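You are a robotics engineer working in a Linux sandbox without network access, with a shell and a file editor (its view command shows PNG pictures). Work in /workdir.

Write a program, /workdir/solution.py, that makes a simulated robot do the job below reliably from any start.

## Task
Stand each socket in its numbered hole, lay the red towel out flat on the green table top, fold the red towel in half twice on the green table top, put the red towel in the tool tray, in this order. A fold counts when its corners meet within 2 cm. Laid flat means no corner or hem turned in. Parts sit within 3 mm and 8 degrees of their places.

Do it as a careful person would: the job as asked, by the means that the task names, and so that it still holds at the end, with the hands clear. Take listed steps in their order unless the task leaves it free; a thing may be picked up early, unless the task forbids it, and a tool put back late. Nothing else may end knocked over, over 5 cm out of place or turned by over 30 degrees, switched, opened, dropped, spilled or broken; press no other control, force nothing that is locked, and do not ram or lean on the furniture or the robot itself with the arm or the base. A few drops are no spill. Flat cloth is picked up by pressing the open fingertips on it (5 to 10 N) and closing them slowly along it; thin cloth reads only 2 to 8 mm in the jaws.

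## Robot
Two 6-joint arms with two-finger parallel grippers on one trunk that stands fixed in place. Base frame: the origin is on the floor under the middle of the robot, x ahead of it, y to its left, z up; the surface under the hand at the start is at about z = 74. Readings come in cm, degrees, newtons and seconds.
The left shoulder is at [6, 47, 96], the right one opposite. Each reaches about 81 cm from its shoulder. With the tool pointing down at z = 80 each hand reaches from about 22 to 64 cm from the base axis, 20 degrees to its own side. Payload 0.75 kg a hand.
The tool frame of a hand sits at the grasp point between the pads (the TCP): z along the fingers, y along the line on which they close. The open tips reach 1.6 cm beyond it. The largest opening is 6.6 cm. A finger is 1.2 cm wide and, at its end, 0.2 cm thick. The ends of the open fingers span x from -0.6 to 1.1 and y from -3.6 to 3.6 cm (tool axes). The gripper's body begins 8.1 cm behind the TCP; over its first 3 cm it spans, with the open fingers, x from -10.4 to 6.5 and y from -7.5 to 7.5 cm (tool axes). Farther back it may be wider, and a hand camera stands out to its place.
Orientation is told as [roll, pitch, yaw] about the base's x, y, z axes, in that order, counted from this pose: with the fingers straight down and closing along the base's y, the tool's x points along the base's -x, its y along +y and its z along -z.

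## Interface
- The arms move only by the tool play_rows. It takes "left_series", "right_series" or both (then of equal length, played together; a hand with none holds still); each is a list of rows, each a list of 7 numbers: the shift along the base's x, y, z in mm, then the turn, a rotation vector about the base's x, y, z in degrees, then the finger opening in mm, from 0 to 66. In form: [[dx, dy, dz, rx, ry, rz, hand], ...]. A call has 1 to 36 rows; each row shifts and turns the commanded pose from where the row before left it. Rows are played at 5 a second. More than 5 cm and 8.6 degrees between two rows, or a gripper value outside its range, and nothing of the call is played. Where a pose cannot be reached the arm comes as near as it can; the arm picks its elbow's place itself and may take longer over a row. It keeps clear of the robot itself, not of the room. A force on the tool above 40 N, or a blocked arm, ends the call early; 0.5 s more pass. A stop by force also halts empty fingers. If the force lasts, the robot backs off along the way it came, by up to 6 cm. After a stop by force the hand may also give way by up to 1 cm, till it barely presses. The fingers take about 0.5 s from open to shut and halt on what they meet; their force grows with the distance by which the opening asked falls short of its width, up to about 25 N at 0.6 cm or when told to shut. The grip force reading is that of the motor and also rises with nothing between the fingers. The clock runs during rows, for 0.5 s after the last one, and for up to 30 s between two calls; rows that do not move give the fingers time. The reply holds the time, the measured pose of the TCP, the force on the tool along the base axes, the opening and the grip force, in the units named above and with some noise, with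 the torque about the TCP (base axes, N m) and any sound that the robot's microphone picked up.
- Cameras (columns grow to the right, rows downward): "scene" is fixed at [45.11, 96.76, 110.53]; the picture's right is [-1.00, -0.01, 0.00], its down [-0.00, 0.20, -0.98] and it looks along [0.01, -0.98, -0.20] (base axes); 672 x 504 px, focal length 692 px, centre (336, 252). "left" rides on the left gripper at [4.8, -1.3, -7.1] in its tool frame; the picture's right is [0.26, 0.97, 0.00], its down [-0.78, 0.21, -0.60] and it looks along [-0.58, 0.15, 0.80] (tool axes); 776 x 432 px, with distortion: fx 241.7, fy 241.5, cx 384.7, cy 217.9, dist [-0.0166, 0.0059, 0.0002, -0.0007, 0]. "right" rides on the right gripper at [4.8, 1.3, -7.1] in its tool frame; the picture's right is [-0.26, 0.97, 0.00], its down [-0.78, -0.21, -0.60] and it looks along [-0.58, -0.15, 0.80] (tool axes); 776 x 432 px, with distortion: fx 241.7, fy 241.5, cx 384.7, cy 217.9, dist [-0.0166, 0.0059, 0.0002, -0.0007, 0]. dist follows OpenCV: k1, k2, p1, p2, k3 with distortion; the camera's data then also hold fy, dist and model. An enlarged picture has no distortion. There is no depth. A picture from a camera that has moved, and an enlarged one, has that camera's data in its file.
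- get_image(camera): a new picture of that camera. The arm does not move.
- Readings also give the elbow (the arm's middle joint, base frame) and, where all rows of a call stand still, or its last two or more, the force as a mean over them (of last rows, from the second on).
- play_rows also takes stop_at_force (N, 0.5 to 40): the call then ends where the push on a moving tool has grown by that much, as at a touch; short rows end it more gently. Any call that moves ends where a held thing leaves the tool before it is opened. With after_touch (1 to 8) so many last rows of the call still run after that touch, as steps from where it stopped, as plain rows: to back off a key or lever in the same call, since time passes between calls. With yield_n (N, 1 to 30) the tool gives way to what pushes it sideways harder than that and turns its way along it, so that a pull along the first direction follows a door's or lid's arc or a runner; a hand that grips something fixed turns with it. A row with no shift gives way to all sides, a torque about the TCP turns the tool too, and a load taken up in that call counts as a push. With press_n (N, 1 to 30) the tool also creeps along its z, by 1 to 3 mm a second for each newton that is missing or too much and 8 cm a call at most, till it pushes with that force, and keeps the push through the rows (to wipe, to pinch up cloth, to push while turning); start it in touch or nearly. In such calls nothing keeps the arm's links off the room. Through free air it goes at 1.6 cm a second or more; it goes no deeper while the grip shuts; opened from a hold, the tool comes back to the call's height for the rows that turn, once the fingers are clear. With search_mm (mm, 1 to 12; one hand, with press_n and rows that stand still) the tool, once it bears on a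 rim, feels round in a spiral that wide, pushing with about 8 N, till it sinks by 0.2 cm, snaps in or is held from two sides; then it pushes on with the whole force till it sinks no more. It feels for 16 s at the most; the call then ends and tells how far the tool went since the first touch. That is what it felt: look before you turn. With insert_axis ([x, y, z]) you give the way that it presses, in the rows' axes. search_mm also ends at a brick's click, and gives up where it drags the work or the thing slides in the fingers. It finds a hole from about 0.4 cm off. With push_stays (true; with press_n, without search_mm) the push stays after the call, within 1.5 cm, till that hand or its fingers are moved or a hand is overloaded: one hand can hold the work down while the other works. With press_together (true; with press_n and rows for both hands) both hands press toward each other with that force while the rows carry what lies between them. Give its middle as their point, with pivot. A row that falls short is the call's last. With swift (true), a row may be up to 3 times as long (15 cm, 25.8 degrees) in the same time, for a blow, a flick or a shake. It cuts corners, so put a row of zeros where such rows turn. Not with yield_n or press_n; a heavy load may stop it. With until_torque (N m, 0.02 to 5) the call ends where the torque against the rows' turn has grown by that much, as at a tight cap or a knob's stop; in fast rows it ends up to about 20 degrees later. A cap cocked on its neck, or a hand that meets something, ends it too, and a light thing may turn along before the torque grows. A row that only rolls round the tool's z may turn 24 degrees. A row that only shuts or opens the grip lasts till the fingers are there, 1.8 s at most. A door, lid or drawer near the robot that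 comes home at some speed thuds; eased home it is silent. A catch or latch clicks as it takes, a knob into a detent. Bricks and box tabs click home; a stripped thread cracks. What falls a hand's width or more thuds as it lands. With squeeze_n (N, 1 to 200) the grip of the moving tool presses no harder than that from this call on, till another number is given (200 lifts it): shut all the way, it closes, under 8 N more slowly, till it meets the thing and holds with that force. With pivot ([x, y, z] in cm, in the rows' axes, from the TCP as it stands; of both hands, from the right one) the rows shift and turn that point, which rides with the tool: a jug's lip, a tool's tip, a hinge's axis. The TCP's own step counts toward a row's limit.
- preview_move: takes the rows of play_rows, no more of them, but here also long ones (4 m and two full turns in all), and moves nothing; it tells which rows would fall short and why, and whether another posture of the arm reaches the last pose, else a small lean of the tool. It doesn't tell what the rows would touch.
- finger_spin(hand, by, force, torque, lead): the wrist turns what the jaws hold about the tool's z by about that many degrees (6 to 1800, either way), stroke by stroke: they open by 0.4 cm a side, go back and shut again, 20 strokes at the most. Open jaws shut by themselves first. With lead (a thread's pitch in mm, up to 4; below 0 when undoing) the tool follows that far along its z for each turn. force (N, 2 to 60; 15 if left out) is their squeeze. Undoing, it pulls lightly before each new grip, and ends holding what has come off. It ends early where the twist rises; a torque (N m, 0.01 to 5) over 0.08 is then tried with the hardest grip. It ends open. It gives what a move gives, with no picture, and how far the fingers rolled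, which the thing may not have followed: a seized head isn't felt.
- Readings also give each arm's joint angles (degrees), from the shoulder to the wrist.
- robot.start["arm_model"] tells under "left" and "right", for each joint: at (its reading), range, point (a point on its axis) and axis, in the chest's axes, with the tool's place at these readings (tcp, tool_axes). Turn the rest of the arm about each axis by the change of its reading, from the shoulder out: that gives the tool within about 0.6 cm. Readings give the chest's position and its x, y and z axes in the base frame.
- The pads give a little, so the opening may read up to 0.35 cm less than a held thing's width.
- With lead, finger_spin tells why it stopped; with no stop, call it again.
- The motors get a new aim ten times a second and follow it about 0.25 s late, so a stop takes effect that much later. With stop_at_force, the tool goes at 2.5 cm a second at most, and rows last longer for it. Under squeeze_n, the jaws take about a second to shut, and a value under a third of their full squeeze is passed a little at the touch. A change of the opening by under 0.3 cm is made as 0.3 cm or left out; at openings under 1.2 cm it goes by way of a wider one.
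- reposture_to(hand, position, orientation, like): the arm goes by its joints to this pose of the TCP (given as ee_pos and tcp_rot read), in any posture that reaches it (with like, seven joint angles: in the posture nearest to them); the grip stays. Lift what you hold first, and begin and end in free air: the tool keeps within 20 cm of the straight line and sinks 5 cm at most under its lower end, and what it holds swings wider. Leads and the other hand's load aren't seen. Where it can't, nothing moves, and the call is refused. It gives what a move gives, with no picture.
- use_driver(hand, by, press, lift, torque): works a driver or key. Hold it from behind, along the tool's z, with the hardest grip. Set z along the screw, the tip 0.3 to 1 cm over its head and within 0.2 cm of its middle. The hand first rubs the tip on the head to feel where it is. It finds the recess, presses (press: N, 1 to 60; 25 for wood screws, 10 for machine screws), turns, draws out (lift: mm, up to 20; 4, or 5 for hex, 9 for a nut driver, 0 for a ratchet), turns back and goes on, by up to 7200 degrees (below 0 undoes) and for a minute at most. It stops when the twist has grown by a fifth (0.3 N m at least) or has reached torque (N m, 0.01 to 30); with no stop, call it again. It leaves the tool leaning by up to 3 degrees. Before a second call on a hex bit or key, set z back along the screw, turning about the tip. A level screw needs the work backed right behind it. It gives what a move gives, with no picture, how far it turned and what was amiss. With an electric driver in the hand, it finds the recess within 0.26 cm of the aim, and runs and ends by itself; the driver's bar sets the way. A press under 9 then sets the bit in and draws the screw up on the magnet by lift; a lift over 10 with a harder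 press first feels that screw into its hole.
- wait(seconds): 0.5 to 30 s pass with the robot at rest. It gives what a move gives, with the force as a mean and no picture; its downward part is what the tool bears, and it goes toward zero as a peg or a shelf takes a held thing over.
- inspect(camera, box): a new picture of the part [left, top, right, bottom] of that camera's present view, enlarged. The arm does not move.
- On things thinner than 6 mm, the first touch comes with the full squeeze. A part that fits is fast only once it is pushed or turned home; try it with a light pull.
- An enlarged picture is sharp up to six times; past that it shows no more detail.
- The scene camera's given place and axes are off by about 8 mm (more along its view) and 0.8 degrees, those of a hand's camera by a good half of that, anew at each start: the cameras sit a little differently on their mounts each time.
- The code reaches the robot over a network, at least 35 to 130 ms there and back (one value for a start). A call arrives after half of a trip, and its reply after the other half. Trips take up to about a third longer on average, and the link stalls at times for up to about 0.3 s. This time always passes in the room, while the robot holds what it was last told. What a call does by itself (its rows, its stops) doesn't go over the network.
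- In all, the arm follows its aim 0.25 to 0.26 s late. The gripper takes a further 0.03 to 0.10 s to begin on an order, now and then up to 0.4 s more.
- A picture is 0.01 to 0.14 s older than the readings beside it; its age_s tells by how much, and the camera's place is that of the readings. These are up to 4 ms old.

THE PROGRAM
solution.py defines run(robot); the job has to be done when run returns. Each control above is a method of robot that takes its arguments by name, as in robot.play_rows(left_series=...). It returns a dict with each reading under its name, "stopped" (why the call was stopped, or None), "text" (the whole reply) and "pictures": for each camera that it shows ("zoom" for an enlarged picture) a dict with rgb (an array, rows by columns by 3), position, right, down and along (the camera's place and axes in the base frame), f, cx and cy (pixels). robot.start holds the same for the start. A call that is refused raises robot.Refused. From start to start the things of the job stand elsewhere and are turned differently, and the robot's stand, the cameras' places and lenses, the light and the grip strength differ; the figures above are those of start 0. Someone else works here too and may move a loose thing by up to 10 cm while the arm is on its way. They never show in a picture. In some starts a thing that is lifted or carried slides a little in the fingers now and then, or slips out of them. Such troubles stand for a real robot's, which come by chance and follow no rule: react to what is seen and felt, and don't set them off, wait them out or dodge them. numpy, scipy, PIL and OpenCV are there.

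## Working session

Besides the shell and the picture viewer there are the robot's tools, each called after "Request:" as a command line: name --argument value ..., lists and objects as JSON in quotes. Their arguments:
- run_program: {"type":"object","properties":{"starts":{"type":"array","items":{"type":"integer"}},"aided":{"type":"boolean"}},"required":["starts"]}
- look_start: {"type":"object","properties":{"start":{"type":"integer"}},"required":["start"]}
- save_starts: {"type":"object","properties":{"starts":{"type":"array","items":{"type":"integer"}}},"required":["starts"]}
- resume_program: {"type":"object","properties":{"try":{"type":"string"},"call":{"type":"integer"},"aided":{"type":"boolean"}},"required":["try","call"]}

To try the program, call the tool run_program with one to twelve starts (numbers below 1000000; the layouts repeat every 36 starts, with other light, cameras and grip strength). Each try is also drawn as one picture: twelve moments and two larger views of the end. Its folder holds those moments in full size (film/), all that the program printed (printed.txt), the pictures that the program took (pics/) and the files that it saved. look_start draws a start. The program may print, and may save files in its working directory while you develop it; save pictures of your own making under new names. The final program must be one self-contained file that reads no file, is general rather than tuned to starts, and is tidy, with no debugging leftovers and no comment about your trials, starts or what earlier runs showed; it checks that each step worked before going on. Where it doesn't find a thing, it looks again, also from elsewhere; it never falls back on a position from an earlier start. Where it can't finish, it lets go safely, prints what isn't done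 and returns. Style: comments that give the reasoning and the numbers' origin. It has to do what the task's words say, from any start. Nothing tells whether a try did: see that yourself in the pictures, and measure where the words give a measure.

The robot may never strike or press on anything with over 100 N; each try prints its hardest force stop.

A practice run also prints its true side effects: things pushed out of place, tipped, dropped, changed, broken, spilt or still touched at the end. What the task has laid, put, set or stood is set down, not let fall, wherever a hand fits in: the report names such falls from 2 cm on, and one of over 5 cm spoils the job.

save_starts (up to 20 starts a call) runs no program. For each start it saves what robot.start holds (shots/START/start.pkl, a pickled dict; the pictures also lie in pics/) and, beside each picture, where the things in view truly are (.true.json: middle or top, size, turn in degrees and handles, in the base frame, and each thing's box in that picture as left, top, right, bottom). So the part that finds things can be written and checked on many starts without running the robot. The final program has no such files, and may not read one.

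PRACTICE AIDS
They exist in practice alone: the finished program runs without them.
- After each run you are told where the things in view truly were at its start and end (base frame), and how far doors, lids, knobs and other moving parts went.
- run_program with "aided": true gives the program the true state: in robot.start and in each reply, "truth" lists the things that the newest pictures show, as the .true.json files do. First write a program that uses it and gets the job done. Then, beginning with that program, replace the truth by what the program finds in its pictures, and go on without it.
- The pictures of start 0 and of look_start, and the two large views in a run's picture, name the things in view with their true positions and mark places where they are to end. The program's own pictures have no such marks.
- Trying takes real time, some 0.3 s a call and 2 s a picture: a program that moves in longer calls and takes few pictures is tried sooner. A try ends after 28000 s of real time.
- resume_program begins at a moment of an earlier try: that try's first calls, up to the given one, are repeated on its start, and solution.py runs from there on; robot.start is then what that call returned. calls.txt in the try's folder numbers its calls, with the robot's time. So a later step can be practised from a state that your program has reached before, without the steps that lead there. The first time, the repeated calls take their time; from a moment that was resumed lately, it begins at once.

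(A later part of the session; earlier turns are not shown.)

```bash
cd /workdir/dev && python3 t_seq.py '050_*' | cut -c1-400
```

```text
050_start144 a377| c170:DRAGN a684| c183:12 out s39 a1113| c210:03 in s40 a1148/f0| c238:03 in s42 a1109| c266:12 out s40 a1129| c293:03 in s40 a1154/f0| c321:12 out s39 a1156/f0| FLAT@546 FOLD1 True a592/f1| MEET fold1 a [-0.5 -0.3] [-0.6 -0.7] b [ -0.1 -39. ] [ -0.2 -39.4] max 39.71 FOLD2 True [42.98 27.  BITE 3.30 tip [42.87 2 a581/f1| MEET fold2 a [-0.4 -0.2] [-1. 0.1] b [ -1.6 -39.1] [ -2.2 -
050_start145 a315| c185:DRAGN a354| c198:23 out s25 a752| c226:30 in s40 a1031| c255:12 out s36 a1069| c283:03 in s38 a1063| c310:03 in s38 a1122/f0| c338:12 MISS a1111| c358:12 out s39 a1128/f0| c386:03 in s41 a1121/f0| c416:12 out s41 a1097|
050_start146 a335| c134:DRAGN a452| c147:23 out s33 a808| c175:12 in s31 a759| c204:3N out s34 a876| c233:21 in s40 a1117| c260:01 in s29 a1067| c288:12 in s39 a1136| c317:30 MISS a1111| c336:21 in s39 a1141/f0| c363:30 out s39 a1131|
050_start147 a374| c164:DRAGN a435| c177:23 out s32 a1112| c204:12 in s40 a1074| c232:30 out s41 a1113| c261:21 in s39 a1147/f0| c289:30 out s40 a1095| c316:12 in s41 a1134/f0| c344:01 in s29 a1062| c372:23 out s31 a1151|
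050_start148 a304| MISS a378| a364| c163:DRAGN a645| c176:23 out s35 a1078| c206:30 in s36 a929| c233:12 out s38 a1156/f0| FLAT@403 FOLD1 True a582/f1| MEET fold1 a [-0.5 0.5] [-0.6 -0.2] b [ -1. -39.] [ -1.1 -39.7] max 39.72 FOLD2 True [37.22 26.8 BITE 3.43 tip [37.14 2 a572/f1| MEET fold2 a [-0.5 0.5] [-0.7 0. ] b [ -3.5 -38.8] [ -3.7 -39.3] max 39.47 FOLD2 True [37.78 30.7 BITE 3.25 tip [37.51 
050_start149 a370| c145:DRAGN a476| c158:23 out s29 a931| c184:12 in s38 a1107| c212:N0 out s36 a1135| c240:21 in s39 a1136| c267:01 in s32 a984| c296:2N out s28 a1041| c332:DRAGN a1015| c345:10 in s30 a969| c381:DRAGN a999|
050_start150 SLIP a308| c190:23 out s34 STOP a851| c222:10 in s30 a823| c249:23 out s30 a1125| c276:30 in s40 a1138/f0| c305:12 out s40 a1148/f0| FLAT@510 FOLD1 True a586/f1| MEET fold1 a [-0.4 0.2] [-0.7 -0.4] b [ -0.1 -38.9] [ -0.4 -39.5] max 39.50 FOLD2 True [36.7  26.7 BITE 2.88 tip [36.31 2 a583/f1| MEET fold2 a [-0.2 0.3] [-1. 0.1] b [ -0.8 -38.9] [ -1.6 -39.1] max 39.20 FOLD2 True [36.42 30
050_start151 a311| c157:DRAGN a301| c178:DRAGN a384| c191:23 out s39 a518| c224:02 in s41 a631| c267:DRAGN a629| c280:12 out s39 a476| c310:12 out s37 a489| c346:DRAGN a496| c367:DRAGN a457| c380:12 out s39 a474|
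050_start152 a332| c171:23 in s25 a621| c199:1N out s30 a826| c227:N3 in s34 a935| c255:2N out s39 a933| c284:3N in s36 a1007| c312:32 in s32 a1029| c341:30 in s40 a1133/f0| c370:21 out s40 a1124/f0| c397:30 in s40 a1130/f0|
050_start153 a311| c126:23 out s23 a945| c154:10 in s30 a1052| c182:30 in s38 a1144/f0| c210:12 out s40 a1148/f0| FLAT@367 FOLD1 True a583/f1| MEET fold1 a [-0.6 0.1] [-0.3 -0.5] b [ -0.3 -39. ] [ 0. -39.6] max 39.60 FOLD2 True [37.32 26.9 a568| MEET fold2 a [-0.5 0. ] [0.4 0.4] b [ -1.8 -39. ] [ -0.9 -38.6] max 39.04 FOLD2 True [36.9  28.6 BITE 1.15 tip [36.59 2 a300| MEET fold2 a [-0.4 0. ] [-0.
050_start154 a328| c137:DRAGN a499| c150:2N out s27 a921| c178:3N in s38 a1106| c207:12 out s39 a1138/f0| c235:01 in s30 a990| c263:N3 in s39 a1084| c292:12 out s39 a1151/f0| FLAT@499 FOLD1 True a586/f1| MEET fold1 a [-0.3 0. ] [ 0. -0.2] b [ -0.9 -39.2] [ -0.6 -39.4] max 39.41 FOLD2 True [37.53 26.9 BITE 3.38 tip [37.4  2 a579/f1| MEET fold2 a [-0.3 0. ] [-0.7 -0.1] b [ -2.1 -39.1] [ -2.5 -39.2] 
050_start155 a347| c166:DRAGN a395| c179:23 out s33 a1114| c209:30 in s38 a1135/f0| c237:12 out s40 a1140/f0| FLAT@386 FOLD1 True a584/f1| MEET fold1 a [-0.4 -0.3] [-0.6 -0.5] b [ -0.5 -39.2] [ -0.7 -39.4] max 39.72 FOLD2 True [37.19 26.7 STOP BITE 3.22 tip [36.91 2 a579/f1| MEET fold2 a [-0.4 -0.3] [-1.9 0. ] b [ -2.1 -39.1] [ -3.6 -38.8] max 39.30 FOLD2 True [37.76 30.4 BITE 2.98 tip [37.48 3 a5
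```

```bash
cd /workdir; for d in runs/050_start*; do echo "== $d"; grep -E 'FOLD2|STOW|BAND|BITE|MEET|STOPPED|lifted' $d/notes.txt | cut -c1-200 | head -40; done | head -300
```

```text
== runs/050_start144
[c376 t599 w1505] MEET fold1 a [-0.5 -0.3] [-0.6 -0.7] b [ -0.1 -39. ] [ -0.2 -39.4] max 39.71 z [74.3 74.1 74.5 74.6]
[c376 t599 w1505] FOLD2 True [42.98 27.  ] kind 4.20 6 9.00
[c385 t613 w1543] BAND -10 0.22
[c385 t613 w1543] lifted 81.60 [[34.9, -10.7, 74.3], [35.3, -10.4, 74.1], [37.4, 26.7, 79.4], [37.0, 27.5, 79.7]] 0.46
[c389 t622 w1577] BITE 3.30 tip [42.87 27.75 76.14] seen [42.41 -8.73] was [ 42.79 -12.7 ]
[c399 t635 w1605] MEET fold2 a [-0.4 -0.2] [-1.   0.1] b [ -1.6 -39.1] [ -2.2 -38.8] max 39.13 z [74.3 74.1 74.1 74.3]
[c399 t635 w1605] FOLD2 True [43.25 30.6 ] kind 4.20 10 4.00
[c408 t649 w1635] BAND 4 0.26
[c408 t649 w1635] lifted 82.70 [[34.2, -7.2, 74.3], [34.6, -7.0, 74.1], [36.3, 27.7, 79.9], [35.6, 28.3, 82.7]] 0.47
[c418 t662 w1661] MEET fold2 a [-0.5 -0.2] [-0.7  2. ] b [ -0.9 -38.7] [ -1.1 -36.5] max 38.71 z [74.3 74.1 75.4 75.7]
[c418 t662 w1661] FOLD2 True [42.76 32.32] kind 3.60 12 8.00
[c427 t676 w1706] BAND -14 0.26
[c427 t676 w1706] lifted 82.00 [[34.2, -6.1, 74.3], [34.6, -5.9, 74.1], [35.9, 30.2, 78.2], [34.7, 28.5, 81.7]] 0.48
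[c431 t685 w1744] BITE 1.70 tip [42.59 33.03 75.97] seen [42.72 -4.78] was [42.04 -7.1 ]
[c442 t705 w1809] MEET fold2 a [-0.4 -0.2] [-1.2 -1.5] b [-0.4  0.5] [-1.2 -0.8] max 1.92 z [74.4 74.1 74.8 74.4]
[c442 t705 w1809] STOW True [42.77 -7.92] kind 5.60 6 8.00
[c448 t714 w1828] STOPPED stopped in row 3 (right hand): the force on the tool passed its limit at 40 N (the readings are from after the stop); the commanded pose is now the measured one
[c451 t718 w1846] BAND 27 0.37
[c451 t718 w1846] lifted 83.30 [[35.5, -6.9, 78.9], [36.2, -7.8, 74.1], [36.6, -6.0, 82.9], [37.3, -8.1, 79.5]] 0.23
[c461 t731 w1880] MEET trial a [-0.5 -0.3] [-0.8 -0.3] b [-0.8  1.9] [-1.1  1.9] max 2.26 z [74.3 74.1 74.3 74.1]
[c461 t731 w1880] STOW True [43.09 -9.59] kind 4.90 7 8.00
[c470 t745 w1930] BAND 27 0.33
[c470 t745 w1930] lifted 83.70 [[38.3, -10.9, 78.6], [36.9, -11.7, 74.1], [39.0, -9.4, 81.8], [39.5, -11.0, 81.5]] 0.22
[c480 t758 w1965] MEET trial a [ 0.8 -0.4] [-1.2 -0.8] b [0.  2.1] [-2.   1.7] max 2.62 z [74.3 74.1 74.4 74.1]
[c480 t758 w1965] STOW True [ 43.83 -12.88] kind 4.20 7 9.00
[c490 t773 w2010] BAND 27 0.30
[c490 t773 w2010] lifted 83.30 [[37.2, -12.0, 74.4], [36.5, -11.6, 74.1], [37.1, -12.5, 82.7], [38.4, -14.1, 79.3]] 0.24
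[c500 t786 w2039] MEET trial a [ 0.6 -0.3] [-0.5 -0.4] b [0.3 4.1] [-0.8  4. ] max 4.41 z [74.3 74.1 74.3 74.1]
[c500 t786 w2039] STOW True [ 44.39 -14.76] kind 5.60 6 8.00
[c510 t801 w2088] BAND 27 0.55
[c510 t801 w2088] lifted 83.20 [[37.3, -11.6, 74.4], [36.8, -11.2, 74.1], [36.6, -13.9, 80.4], [38.6, -17.0, 79.3]] 0.26
[c520 t814 w2120] MEET stow a [ 0.5 -0.4] [-0.8 -0.3] b [0.8 7.6] [-0.5  7.7] max 8.01 z [74.2 74.1 74.3 74.1]
== runs/050_start145
== runs/050_start146
== runs/050_start147
== runs/050_start148
[c290 t458 w1127] MEET fold1 a [-0.5  0.5] [-0.6 -0.2] b [ -1. -39.] [ -1.1 -39.7] max 39.72 z [74.9 74.1 74.1 74.4]
[c290 t458 w1127] FOLD2 True [37.22 26.89] kind 4.20 6 9.00
[c299 t472 w1163] BAND -12 0.21
[c299 t472 w1163] lifted 82.60 [[29.2, -10.5, 74.9], [29.7, -11.1, 74.1], [32.1, 26.0, 78.6], [32.7, 26.9, 80.7]] 0.47
[c303 t481 w1200] BITE 3.43 tip [37.14 27.6  76.14] seen [36.01 -8.63] was [ 36.6 -12.7]
[c313 t495 w1229] MEET fold2 a [-0.5  0.5] [-0.7  0. ] b [ -3.5 -38.8] [ -3.7 -39.3] max 39.47 z [74.9 74.1 74.3 74.4]
[c313 t495 w1229] FOLD2 True [37.78 30.74] kind 4.20 10 4.00
[c323 t510 w1265] BAND -23 0.24
[c323 t510 w1265] lifted 82.00 [[28.7, -6.9, 74.9], [29.2, -7.4, 74.1], [32.7, 29.6, 80.6], [31.7, 29.9, 80.1]] 0.46
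[c327 t519 w1295] BITE 3.25 tip [37.51 31.66 76.02] seen [36.18 -4.6 ] was [35.77 -8.69]
[c337 t532 w1318] MEET fold2 a [-0.5  0.6] [-0.9  0.1] b [ -3.  -38.9] [ -3.4 -39.4] max 39.58 z [74.9 74.1 74.2 74.3]
[c337 t532 w1318] FOLD2 True [37.43 34.79] kind 3.60 12 8.00
[c346 t545 w1347] BAND 4 0.16
[c346 t545 w1347] lifted 81.80 [[28.6, -3.7, 74.9], [29.0, -4.3, 74.1], [32.6, 34.6, 74.7], [31.6, 33.9, 79.2]] 0.49
[c356 t558 w1374] MEET fold2 a [-0.4  0.6] [-1.   0.2] b [ -2.9 -38.7] [ -3.5 -39.1] max 39.38 z [74.9 74.1 74.3 74.6]
[c356 t558 w1374] FOLD2 True [38.03 35.24] kind 4.20 6 9.00
[c365 t572 w1405] BAND -18 0.23
[c365 t572 w1405] lifted 82.40 [[28.8, -2.8, 74.9], [29.3, -3.3, 74.1], [32.0, 32.9, 80.8], [31.8, 33.8, 82.2]] 0.46
[c369 t582 w1445] BITE 3.14 tip [37.74 35.98 75.98] seen [36.02 -0.41] was [35.83 -4.2 ]
[c379 t594 w1478] MEET fold2 a [-0.5  0.5] [-0.1  0.6] b [ -3.4 -39.1] [ -3. -39.] max 39.71 z [74.9 74.1 74.1 74.2]
[c379 t594 w1478] FOLD2 True [38.01 39.1 ] kind 4.20 10 4.00
[c389 t609 w1517] BAND -25 0.24
[c389 t609 w1517] lifted 82.70 [[28.9, 1.5, 74.9], [29.4, 0.9, 74.1], [31.9, 37.0, 81.5], [31.3, 37.2, 82.1]] 0.47
[c393 t618 w1563] BITE 3.42 tip [37.86 39.88 76.12] seen [36.56  3.68] was [35.66 -0.42]
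[c403 t632 w1593] MEET fold2 a [-0.5  0.6] [-0.3  0.3] b [ -2.7 -39.1] [ -2.5 -39.4] max 39.76 z [74.9 74.1 74.1 74.3]
== runs/050_start149
== runs/050_start150
[c58 t85 w146] STOPPED stopped in row 5 (right hand): the held thing left the tool; the commanded pose is now the measured one
[c214 t307 w576] STOPPED stopped in row 4 (right hand): the force on the tool passed its limit at 40 N (the readings are from after the stop); the commanded pose is now the measured one
[c361 t564 w1242] MEET fold1 a [-0.4  0.2] [-0.7 -0.4] b [ -0.1 -38.9] [ -0.4 -39.5] max 39.50 z [74.9 74.1 74.1 74.4]
[c361 t564 w1242] FOLD2 True [36.7  26.77] kind 4.20 6 9.00
[c371 t579 w1277] BAND -11 0.23
[c371 t579 w1277] lifted 82.10 [[30.0, -10.8, 75.0], [30.3, -11.1, 74.1], [31.9, 26.7, 78.6], [31.3, 26.5, 80.7]] 0.47
[c375 t588 w1310] BITE 2.88 tip [36.31 27.8  75.78] seen [36.42 -8.88] was [ 36.79 -12.7 ]
[c385 t601 w1335] MEET fold2 a [-0.2  0.3] [-1.   0.1] b [ -0.8 -38.9] [ -1.6 -39.1] max 39.20 z [75.  74.1 74.4 74.5]
[c385 t601 w1335] FOLD2 True [36.42 30.65] kind 4.20 10 4.00
[c394 t614 w1365] BAND -12 0.23
[c394 t614 w1365] lifted 82.40 [[29.4, -7.0, 75.0], [29.6, -7.2, 74.1], [31.0, 29.3, 81.4], [30.4, 28.6, 82.4]] 0.47
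[c398 t623 w1396] BITE 3.26 tip [36.35 31.28 76.22] seen [36.01 -5.16] was [36.16 -8.95]
[c408 t635 w1427] MEET fold2 a [-0.2  0.2] [-0.4  0. ] b [ -1.3 -39. ] [ -1.5 -39.2] max 39.23 z [75.  74.1 74.1 74.3]
[c408 t635 w1427] FOLD2 True [36.4  34.19] kind 3.60 12 8.00
[c417 t648 w1464] BAND -12 0.26
[c417 t648 w1464] lifted 82.00 [[29.0, -4.1, 75.0], [29.3, -4.3, 74.1], [30.9, 33.4, 80.2], [30.0, 32.4, 81.3]] 0.48
[c421 t658 w1501] BITE 2.11 tip [36.22 34.9  75.89] seen [35.82 -2.48] was [35.63 -5.24]
[c432 t677 w1557] MEET fold2 a [-0.3  0.2] [-0.6 -0.3] b [-0.3  0.9] [-0.6  0.4] max 1.08 z [74.7 74.1 74.8 74.6]
[c432 t677 w1557] STOW True [35.63 -4.62] kind 4.20 7 9.00
[c442 t692 w1599] BAND 10 0.33
[c442 t692 w1599] lifted 85.20 [[29.7, -3.7, 79.5], [30.6, -6.6, 74.1], [33.5, -1.5, 85.2], [31.1, -0.6, 82.9]] 0.24
[c452 t705 w1627] MEET trial a [-0.7  0. ] [ 0.2 -0.3] b [0.1 0.9] [1.  0.6] max 1.20 z [74.2 74.1 74.6 74.2]
[c452 t705 w1627] STOW True [36.1 -6.8] kind 5.60 6 8.00
[c461 t718 w1663] BAND 9 0.46
[c461 t718 w1663] lifted 82.90 [[30.1, -6.2, 82.3], [30.4, -6.0, 82.0], [28.9, -6.3, 82.1], [29.6, -6.6, 82.5]] 0.20
[c471 t731 w1698] MEET trial a [-0.5 -0.1] [ 0.2 -0.5] b [0.3 0.4] [1. 0.] max 1.00 z [74.2 74.1 74.5 74.4]
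[c471 t731 w1698] STOW True [ 35.18 -10.45] kind 4.90 7 8.00
[c480 t745 w1736] BAND -6 0.82
[c480 t745 w1736] lifted 82.30 [[29.0, -8.6, 74.2], [29.1, -8.3, 74.1], [28.3, -9.2, 81.0], [29.4, -10.5, 79.2]] 0.24
[c490 t758 w1771] MEET trial a [-0.2 -0.3] [ 0.  -0.1] b [1.4 5.8] [1.6 6. ] max 6.31 z [74.2 74.1 74.3 74.1]
== runs/050_start151
== runs/050_start152
== runs/050_start153
[c266 t421 w1002] MEET fold1 a [-0.6  0.1] [-0.3 -0.5] b [ -0.3 -39. ] [  0.  -39.6] max 39.60 z [74.2 74.1 74.1 74.1]
[c266 t421 w1002] FOLD2 True [37.32 26.95] kind 4.20 6 9.00
[c275 t434 w1030] BAND 27 0.21
[c275 t434 w1030] lifted 84.50 [[29.7, -10.4, 74.2], [30.3, -10.4, 74.1], [31.8, 25.8, 77.8], [33.6, 24.3, 84.5]] 0.44
[c285 t448 w1058] MEET fold2 a [-0.5  0. ] [0.4 0.4] b [ -1.8 -39. ] [ -0.9 -38.6] max 39.04 z [74.2 74.1 75.  75. ]
[c285 t448 w1058] FOLD2 True [36.9  28.69] kind 4.20 10 4.00
[c294 t461 w1089] BAND -12 0.24
[c294 t461 w1089] lifted 81.80 [[29.7, -9.9, 74.2], [30.2, -10.0, 74.1], [31.3, 27.2, 79.9], [31.5, 26.3, 81.4]] 0.47
[c298 t470 w1124] BITE 1.15 tip [36.59 29.61 75.99] seen [37.31 -8.26] was [ 37.52 -10.25]
[c309 t496 w1192] MEET fold2 a [-0.4  0. ] [-0.5 -0.7] b [-2.7  1.7] [-2.8  1. ] max 3.35 z [74.3 74.1 75.1 75.2]
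[c309 t496 w1192] STOW True [38.05 -9.98] kind 4.20 7 9.00
[c318 t510 w1227] BAND 4 0.32
[c318 t510 w1227] lifted 82.00 [[30.2, -9.3, 78.2], [30.0, -9.8, 74.1], [34.0, -4.5, 81.6], [33.9, -10.1, 79.5]] 0.25
[c328 t523 w1254] MEET trial a [-0.2 -0.2] [ 0.2 -0.6] b [-2.7  2.3] [-2.3  1.9] max 3.55 z [74.2 74.1 75.9 75.1]
[c328 t523 w1254] STOW True [ 37.85 -12.23] kind 5.60 6 8.00
[c334 t532 w1267] STOPPED stopped in row 2 (right hand): the force on the tool passed its limit at 40 N (the readings are from after the stop); the commanded pose is now the measured one
[c337 t535 w1281] BAND 9 0.28
[c337 t535 w1281] lifted 83.70 [[31.0, -12.0, 79.6], [30.0, -12.9, 74.1], [32.7, -6.7, 83.7], [34.5, -11.9, 81.8]] 0.24
[c347 t549 w1310] MEET trial a [ 0.2 -0.3] [0.2 0.1] b [-2.   2.3] [-2.   2.7] max 3.41 z [74.2 74.1 75.2 75.1]
[c347 t549 w1310] STOW True [ 37.89 -15.62] kind 4.90 7 8.00
[c357 t563 w1348] BAND 12 0.28
[c357 t563 w1348] lifted 83.90 [[30.9, -16.1, 79.2], [30.0, -16.8, 74.1], [31.8, -12.6, 83.9], [33.7, -14.8, 82.1]] 0.23
[c367 t576 w1377] MEET trial a [ 0.4 -0.5] [0.7 0.2] b [-1.9  2.1] [-1.6  2.8] max 3.47 z [74.2 74.1 74.9 75. ]
[c367 t576 w1377] STOW True [ 37.8  -18.93] kind 5.60 6 8.00
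[c377 t591 w1429] BAND 27 0.24
[c377 t591 w1429] lifted 83.70 [[32.2, -20.5, 76.5], [30.7, -20.5, 74.1], [31.7, -18.1, 83.0], [33.5, -18.9, 81.5]] 0.23
[c387 t604 w1464] MEET stow a [ 0.7 -0.3] [0.4 0.6] b [-1.2  1.8] [-1.5  2.7] max 3.09 z [74.1 74.1 74.6 74.6]
[c387 t604 w1464] STOW True [ 38.26 -22.18] kind 4.20 7 9.00
[c396 t618 w1511] BAND 3 0.73
[c396 t618 w1511] lifted 82.80 [[31.1, -21.0, 74.2], [30.5, -20.7, 74.1], [31.7, -22.3, 81.1], [32.6, -22.9, 74.9]] 0.26
[c406 t631 w1541] MEET stow a [ 0.5 -0.3] [0.  0.6] b [-0.6  2.4] [-1.1  3.3] max 3.48 z [74.1 74.1 74.1 74.2]
[c406 t631 w1541] STOW True [ 38.25 -23.24] kind 4.90 7 8.00
[c415 t644 w1579] BAND 15 1.08
[c415 t644 w1579] lifted 82.20 [[30.8, -20.5, 74.2], [30.4, -20.2, 74.1], [32.0, -24.0, 79.7], [31.4, -22.9, 74.8]] 0.25
[c425 t658 w1608] MEET stow a [ 0.4 -0.3] [-0.9  2. ] b [0.2 2.7] [-1.1  5. ] max 5.12 z [74.2 74.1 74.1 74.8]
== runs/050_start154
[c347 t549 w1441] MEET fold1 a [-0.3  0. ] [ 0.  -0.2] b [ -0.9 -39.2] [ -0.6 -39.4] max 39.41 z [74.2 74.1 74.1 74.2]
[c347 t549 w1441] FOLD2 True [37.53 26.9 ] kind 4.20 6 9.00
[c356 t562 w1476] BAND -8 0.25
[c356 t562 w1476] lifted 82.70 [[29.8, -10.5, 74.2], [30.1, -10.5, 74.1], [32.7, 26.1, 81.0], [32.1, 26.3, 79.7]] 0.45
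[c360 t571 w1510] BITE 3.38 tip [37.4  27.75 76.08] seen [37.19 -8.5 ] was [ 37.53 -12.6 ]
[c370 t584 w1535] MEET fold2 a [-0.3  0. ] [-0.7 -0.1] b [ -2.1 -39.1] [ -2.5 -39.2] max 39.30 z [74.2 74.1 74.1 74.1]
[c370 t584 w1535] FOLD2 True [37.82 30.68] kind 4.20 10 4.00
[c379 t597 w1565] BAND -10 0.23
[c379 t597 w1565] lifted 82.40 [[29.4, -7.0, 74.2], [29.7, -7.0, 74.1], [31.9, 29.5, 81.4], [31.8, 29.4, 81.9]] 0.47
[c383 t606 w1595] BITE 3.00 tip [37.74 31.49 76.1 ] seen [36.87 -4.82] was [36.87 -8.53]
[c393 t620 w1620] MEET fold2 a [-0.3  0.1] [-0.2 -0.1] b [ -2.6 -39.1] [ -2.5 -39.3] max 39.38 z [74.2 74.1 74.1 74.1]
[c393 t620 w1620] FOLD2 True [37.88 34.49] kind 3.60 12 8.00
[c399 t630 w1634] STOPPED stopped in row 6 (left hand): the force on the tool passed its limit at 40 N (the readings are from after the stop); the commanded pose is now the measured one
[c402 t633 w1649] BAND -8 0.23
[c402 t633 w1649] lifted 81.90 [[28.9, -3.7, 74.2], [29.2, -3.7, 74.1], [32.0, 32.6, 80.4], [31.8, 32.9, 80.6]] 0.48
[c406 t642 w1686] BITE 1.63 tip [37.77 35.17 76.12] seen [36.94 -2.66] was [36.57 -4.85]
[c417 t668 w1767] MEET fold2 a [-0.3  0.1] [-1.3 -1.1] b [-1.4  0.6] [-2.4 -0.6] max 2.75 z [74.2 74.1 75.1 75.7]
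[c417 t668 w1767] STOW True [37.01 -5.13] kind 4.20 7 9.00
[c426 t682 w1817] BAND -8 0.36
[c426 t682 w1817] lifted 83.90 [[31.6, -3.1, 82.7], [31.3, -6.1, 79.5], [32.2, -1.6, 83.9], [31.9, -1.8, 83.3]] 0.21
[c436 t696 w1852] MEET trial a [ 0.5 -0.4] [ 0.1 -0.3] b [0.5 0.6] [0.1 0.7] max 1.00 z [74.1 74.1 75.3 75.3]
[c436 t696 w1852] STOW True [ 37.95 -10.37] kind 5.60 6 8.00
[c446 t711 w1903] BAND -8 0.36
[c446 t711 w1903] lifted 83.70 [[33.7, -11.6, 81.0], [33.1, -13.0, 79.0], [31.5, -10.2, 83.7], [34.1, -12.1, 81.6]] 0.21
[c456 t724 w1938] MEET trial a [ 1.7 -0.1] [ 0.3 -0.4] b [1.4 1.5] [0.  1.2] max 2.05 z [74.3 74.1 74.6 74.6]
[c456 t724 w1938] STOW True [ 40.05 -15.47] kind 4.90 7 8.00
[c465 t737 w1973] BAND 13 0.38
[c465 t737 w1973] lifted 83.70 [[35.8, -17.7, 79.2], [35.0, -19.1, 74.1], [32.4, -17.0, 82.6], [36.3, -18.0, 80.2]] 0.23
[c475 t750 w2002] MEET trial a [ 1.5 -0.2] [ 0.7 -0.3] b [1.2 1.8] [0.4 1.7] max 2.42 z [74.2 74.1 74.3 74.3]
[c475 t750 w2002] STOW True [ 41.86 -17.96] kind 5.60 6 8.00
[c484 t764 w2035] BAND 21 0.90
[c484 t764 w2035] lifted 83.10 [[36.3, -19.4, 80.5], [36.2, -20.8, 74.1], [35.0, -20.5, 81.6], [35.4, -20.6, 81.9]] 0.24
[c494 t777 w2068] MEET stow a [ 1.3 -0.3] [ 0.4 -0.3] b [1.4 1.9] [0.5 1.9] max 2.41 z [74.2 74.1 74.3 74.3]
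[c494 t777 w2068] STOW True [ 43.06 -19.47] kind 4.20 7 9.00
[c503 t790 w2109] BAND 17 0.52
[c503 t790 w2109] lifted 82.60 [[37.4, -21.3, 80.4], [37.0, -22.7, 74.1], [35.7, -21.8, 81.5], [36.0, -21.9, 81.6]] 0.24
[c513 t804 w2143] MEET stow a [ 1.4 -0.5] [ 0.1 -0.5] b [1.7 1.7] [0.4 1.7] max 2.40 z [74.2 74.1 74.5 74.4]
[c513 t804 w2143] STOW True [ 44.08 -21.88] kind 4.90 7 8.00
[c522 t817 w2190] BAND -11 0.48
[c522 t817 w2190] lifted 83.20 [[38.8, -23.2, 80.4], [38.0, -23.3, 79.6], [36.3, -23.3, 82.8], [38.3, -25.0, 80.9]] 0.22
== runs/050_start155
[c292 t444 w1040] MEET fold1 a [-0.4 -0.3] [-0.6 -0.5] b [ -0.5 -39.2] [ -0.7 -39.4] max 39.72 z [74.3 74.1 74.1 74.6]
[c292 t444 w1040] FOLD2 True [37.19 26.78] kind 4.20 6 9.00
[c298 t453 w1053] STOPPED stopped in row 5 (left hand): the force on the tool passed its limit at 40 N (the readings are from after the stop); the commanded pose is now the measured one
[c301 t456 w1066] BAND -8 0.21
[c301 t456 w1066] lifted 82.50 [[29.2, -10.0, 74.3], [29.6, -9.7, 74.1], [33.3, 26.7, 80.2], [32.5, 27.2, 80.7]] 0.47
[c305 t465 w1093] BITE 3.22 tip [36.91 27.57 76.03] seen [36.23 -8.77] was [ 36.66 -12.7 ]
[c315 t477 w1118] MEET fold2 a [-0.4 -0.3] [-1.9  0. ] b [ -2.1 -39.1] [ -3.6 -38.8] max 39.30 z [74.3 74.1 74.1 74.8]
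[c315 t477 w1118] FOLD2 True [37.76 30.48] kind 4.20 10 4.00
[c324 t490 w1146] BAND -1 0.23
[c324 t490 w1146] lifted 82.20 [[28.9, -7.1, 74.3], [29.2, -6.9, 74.1], [32.4, 29.6, 80.4], [30.8, 28.9, 81.0]] 0.46
[c328 t499 w1175] BITE 2.98 tip [37.48 31.62 75.96] seen [35.93 -4.77] was [35.74 -8.82]
[c338 t511 w1199] MEET fold2 a [-0.4 -0.2] [-1.5  0. ] b [ -2.3 -39.1] [ -3.4 -38.9] max 39.28 z [74.3 74.1 74.1 74.7]
[c338 t511 w1199] FOLD2 True [37.49 34.49] kind 3.60 12 8.00
[c344 t520 w1211] STOPPED stopped in row 5 (left hand): the force on the tool passed its limit at 40 N (the readings are from after the stop); the commanded pose is now the measured one
[c347 t524 w1224] BAND -12 0.23
[c347 t524 w1224] lifted 82.50 [[28.5, -2.9, 74.3], [28.9, -2.8, 74.1], [33.2, 33.4, 79.2], [30.8, 32.8, 79.3]] 0.47
[c351 t532 w1252] BITE 1.67 tip [37.31 35.29 76.16] seen [36.19 -2.48] was [35.51 -4.86]
[c362 t556 w1314] MEET fold2 a [-0.4 -0.1] [ 1.7 -1.4] b [-4.8 -2.7] [-2.7 -4. ] max 5.51 z [74.3 74.1 74.6 78.6]
[c362 t556 w1314] STOW True [36.02 -4.05] kind 4.90 7 8.00
[c372 t570 w1356] BAND 5 0.36
[c372 t570 w1356] lifted 83.50 [[29.0, -3.6, 77.8], [29.3, -4.3, 74.1], [31.2, 0.3, 78.5], [30.6, -2.6, 82.2]] 0.24
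[c382 t584 w1384] MEET trial a [ 0.  -0.4] [-0.6 -4.5] b [-1.1  2.6] [-1.7 -1.5] max 4.54 z [74.2 74.1 75.3 74.1]
[c382 t584 w1384] STOW True [35.97 -6.9 ] kind 4.20 7 9.00
[c391 t597 w1422] BAND 4 0.34
[c391 t597 w1422] lifted 83.60 [[30.3, -6.7, 74.2], [29.0, -6.3, 74.1], [30.2, -2.6, 78.7], [31.3, -6.9, 80.5]] 0.23
[c401 t620 w1483] MEET trial a [ 0.  -0.4] [-0.4 -5.1] b [-0.9  2.7] [-1.3 -2. ] max 5.12 z [74.2 74.1 75.2 74.1]
[c401 t620 w1483] STOW True [35.69 -9.18] kind 5.60 6 8.00
[c410 t632 w1520] BAND 6 0.29
[c410 t632 w1520] lifted 83.30 [[29.2, -9.0, 76.8], [28.8, -8.8, 74.1], [29.6, -5.5, 79.8], [32.0, -9.1, 79.5]] 0.23
[c420 t646 w1548] MEET trial a [ 0.1 -0.4] [-0.2 -4.3] b [-0.7  2.7] [-1.  -1.2] max 4.30 z [74.2 74.1 74.9 74.1]
[c420 t646 w1548] STOW True [ 35.18 -12.01] kind 5.60 6 8.00
[c429 t659 w1583] BAND 14 0.29
[c429 t659 w1583] lifted 83.20 [[28.9, -11.1, 76.2], [28.2, -10.7, 74.1], [29.1, -7.4, 80.2], [30.7, -11.2, 80.5]] 0.23
[c439 t672 w1611] MEET stow a [ 0.2 -0.5] [-0.5 -3.9] b [-0.1  2.7] [-0.8 -0.7] max 3.93 z [74.2 74.1 74.9 74.1]
[c439 t672 w1611] STOW True [ 34.53 -14.66] kind 4.20 7 9.00
[c448 t686 w1647] BAND -11 0.27
[c448 t686 w1647] lifted 82.30 [[28.0, -11.3, 74.1], [27.9, -10.9, 74.1], [29.1, -9.3, 81.3], [30.8, -12.7, 79.1]] 0.24
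[c449 t693 w1682] STOWED [ 38.59 -54.45  76.24] 0.27
[c460 t707 w1708] MEET stow a [ 0.3 -0.5] [ 0.5 -3.6] b [-2.8 27.5] [-2.6 24.4] max 28.17 z [74.1 74.1 74.9 74.5]
```

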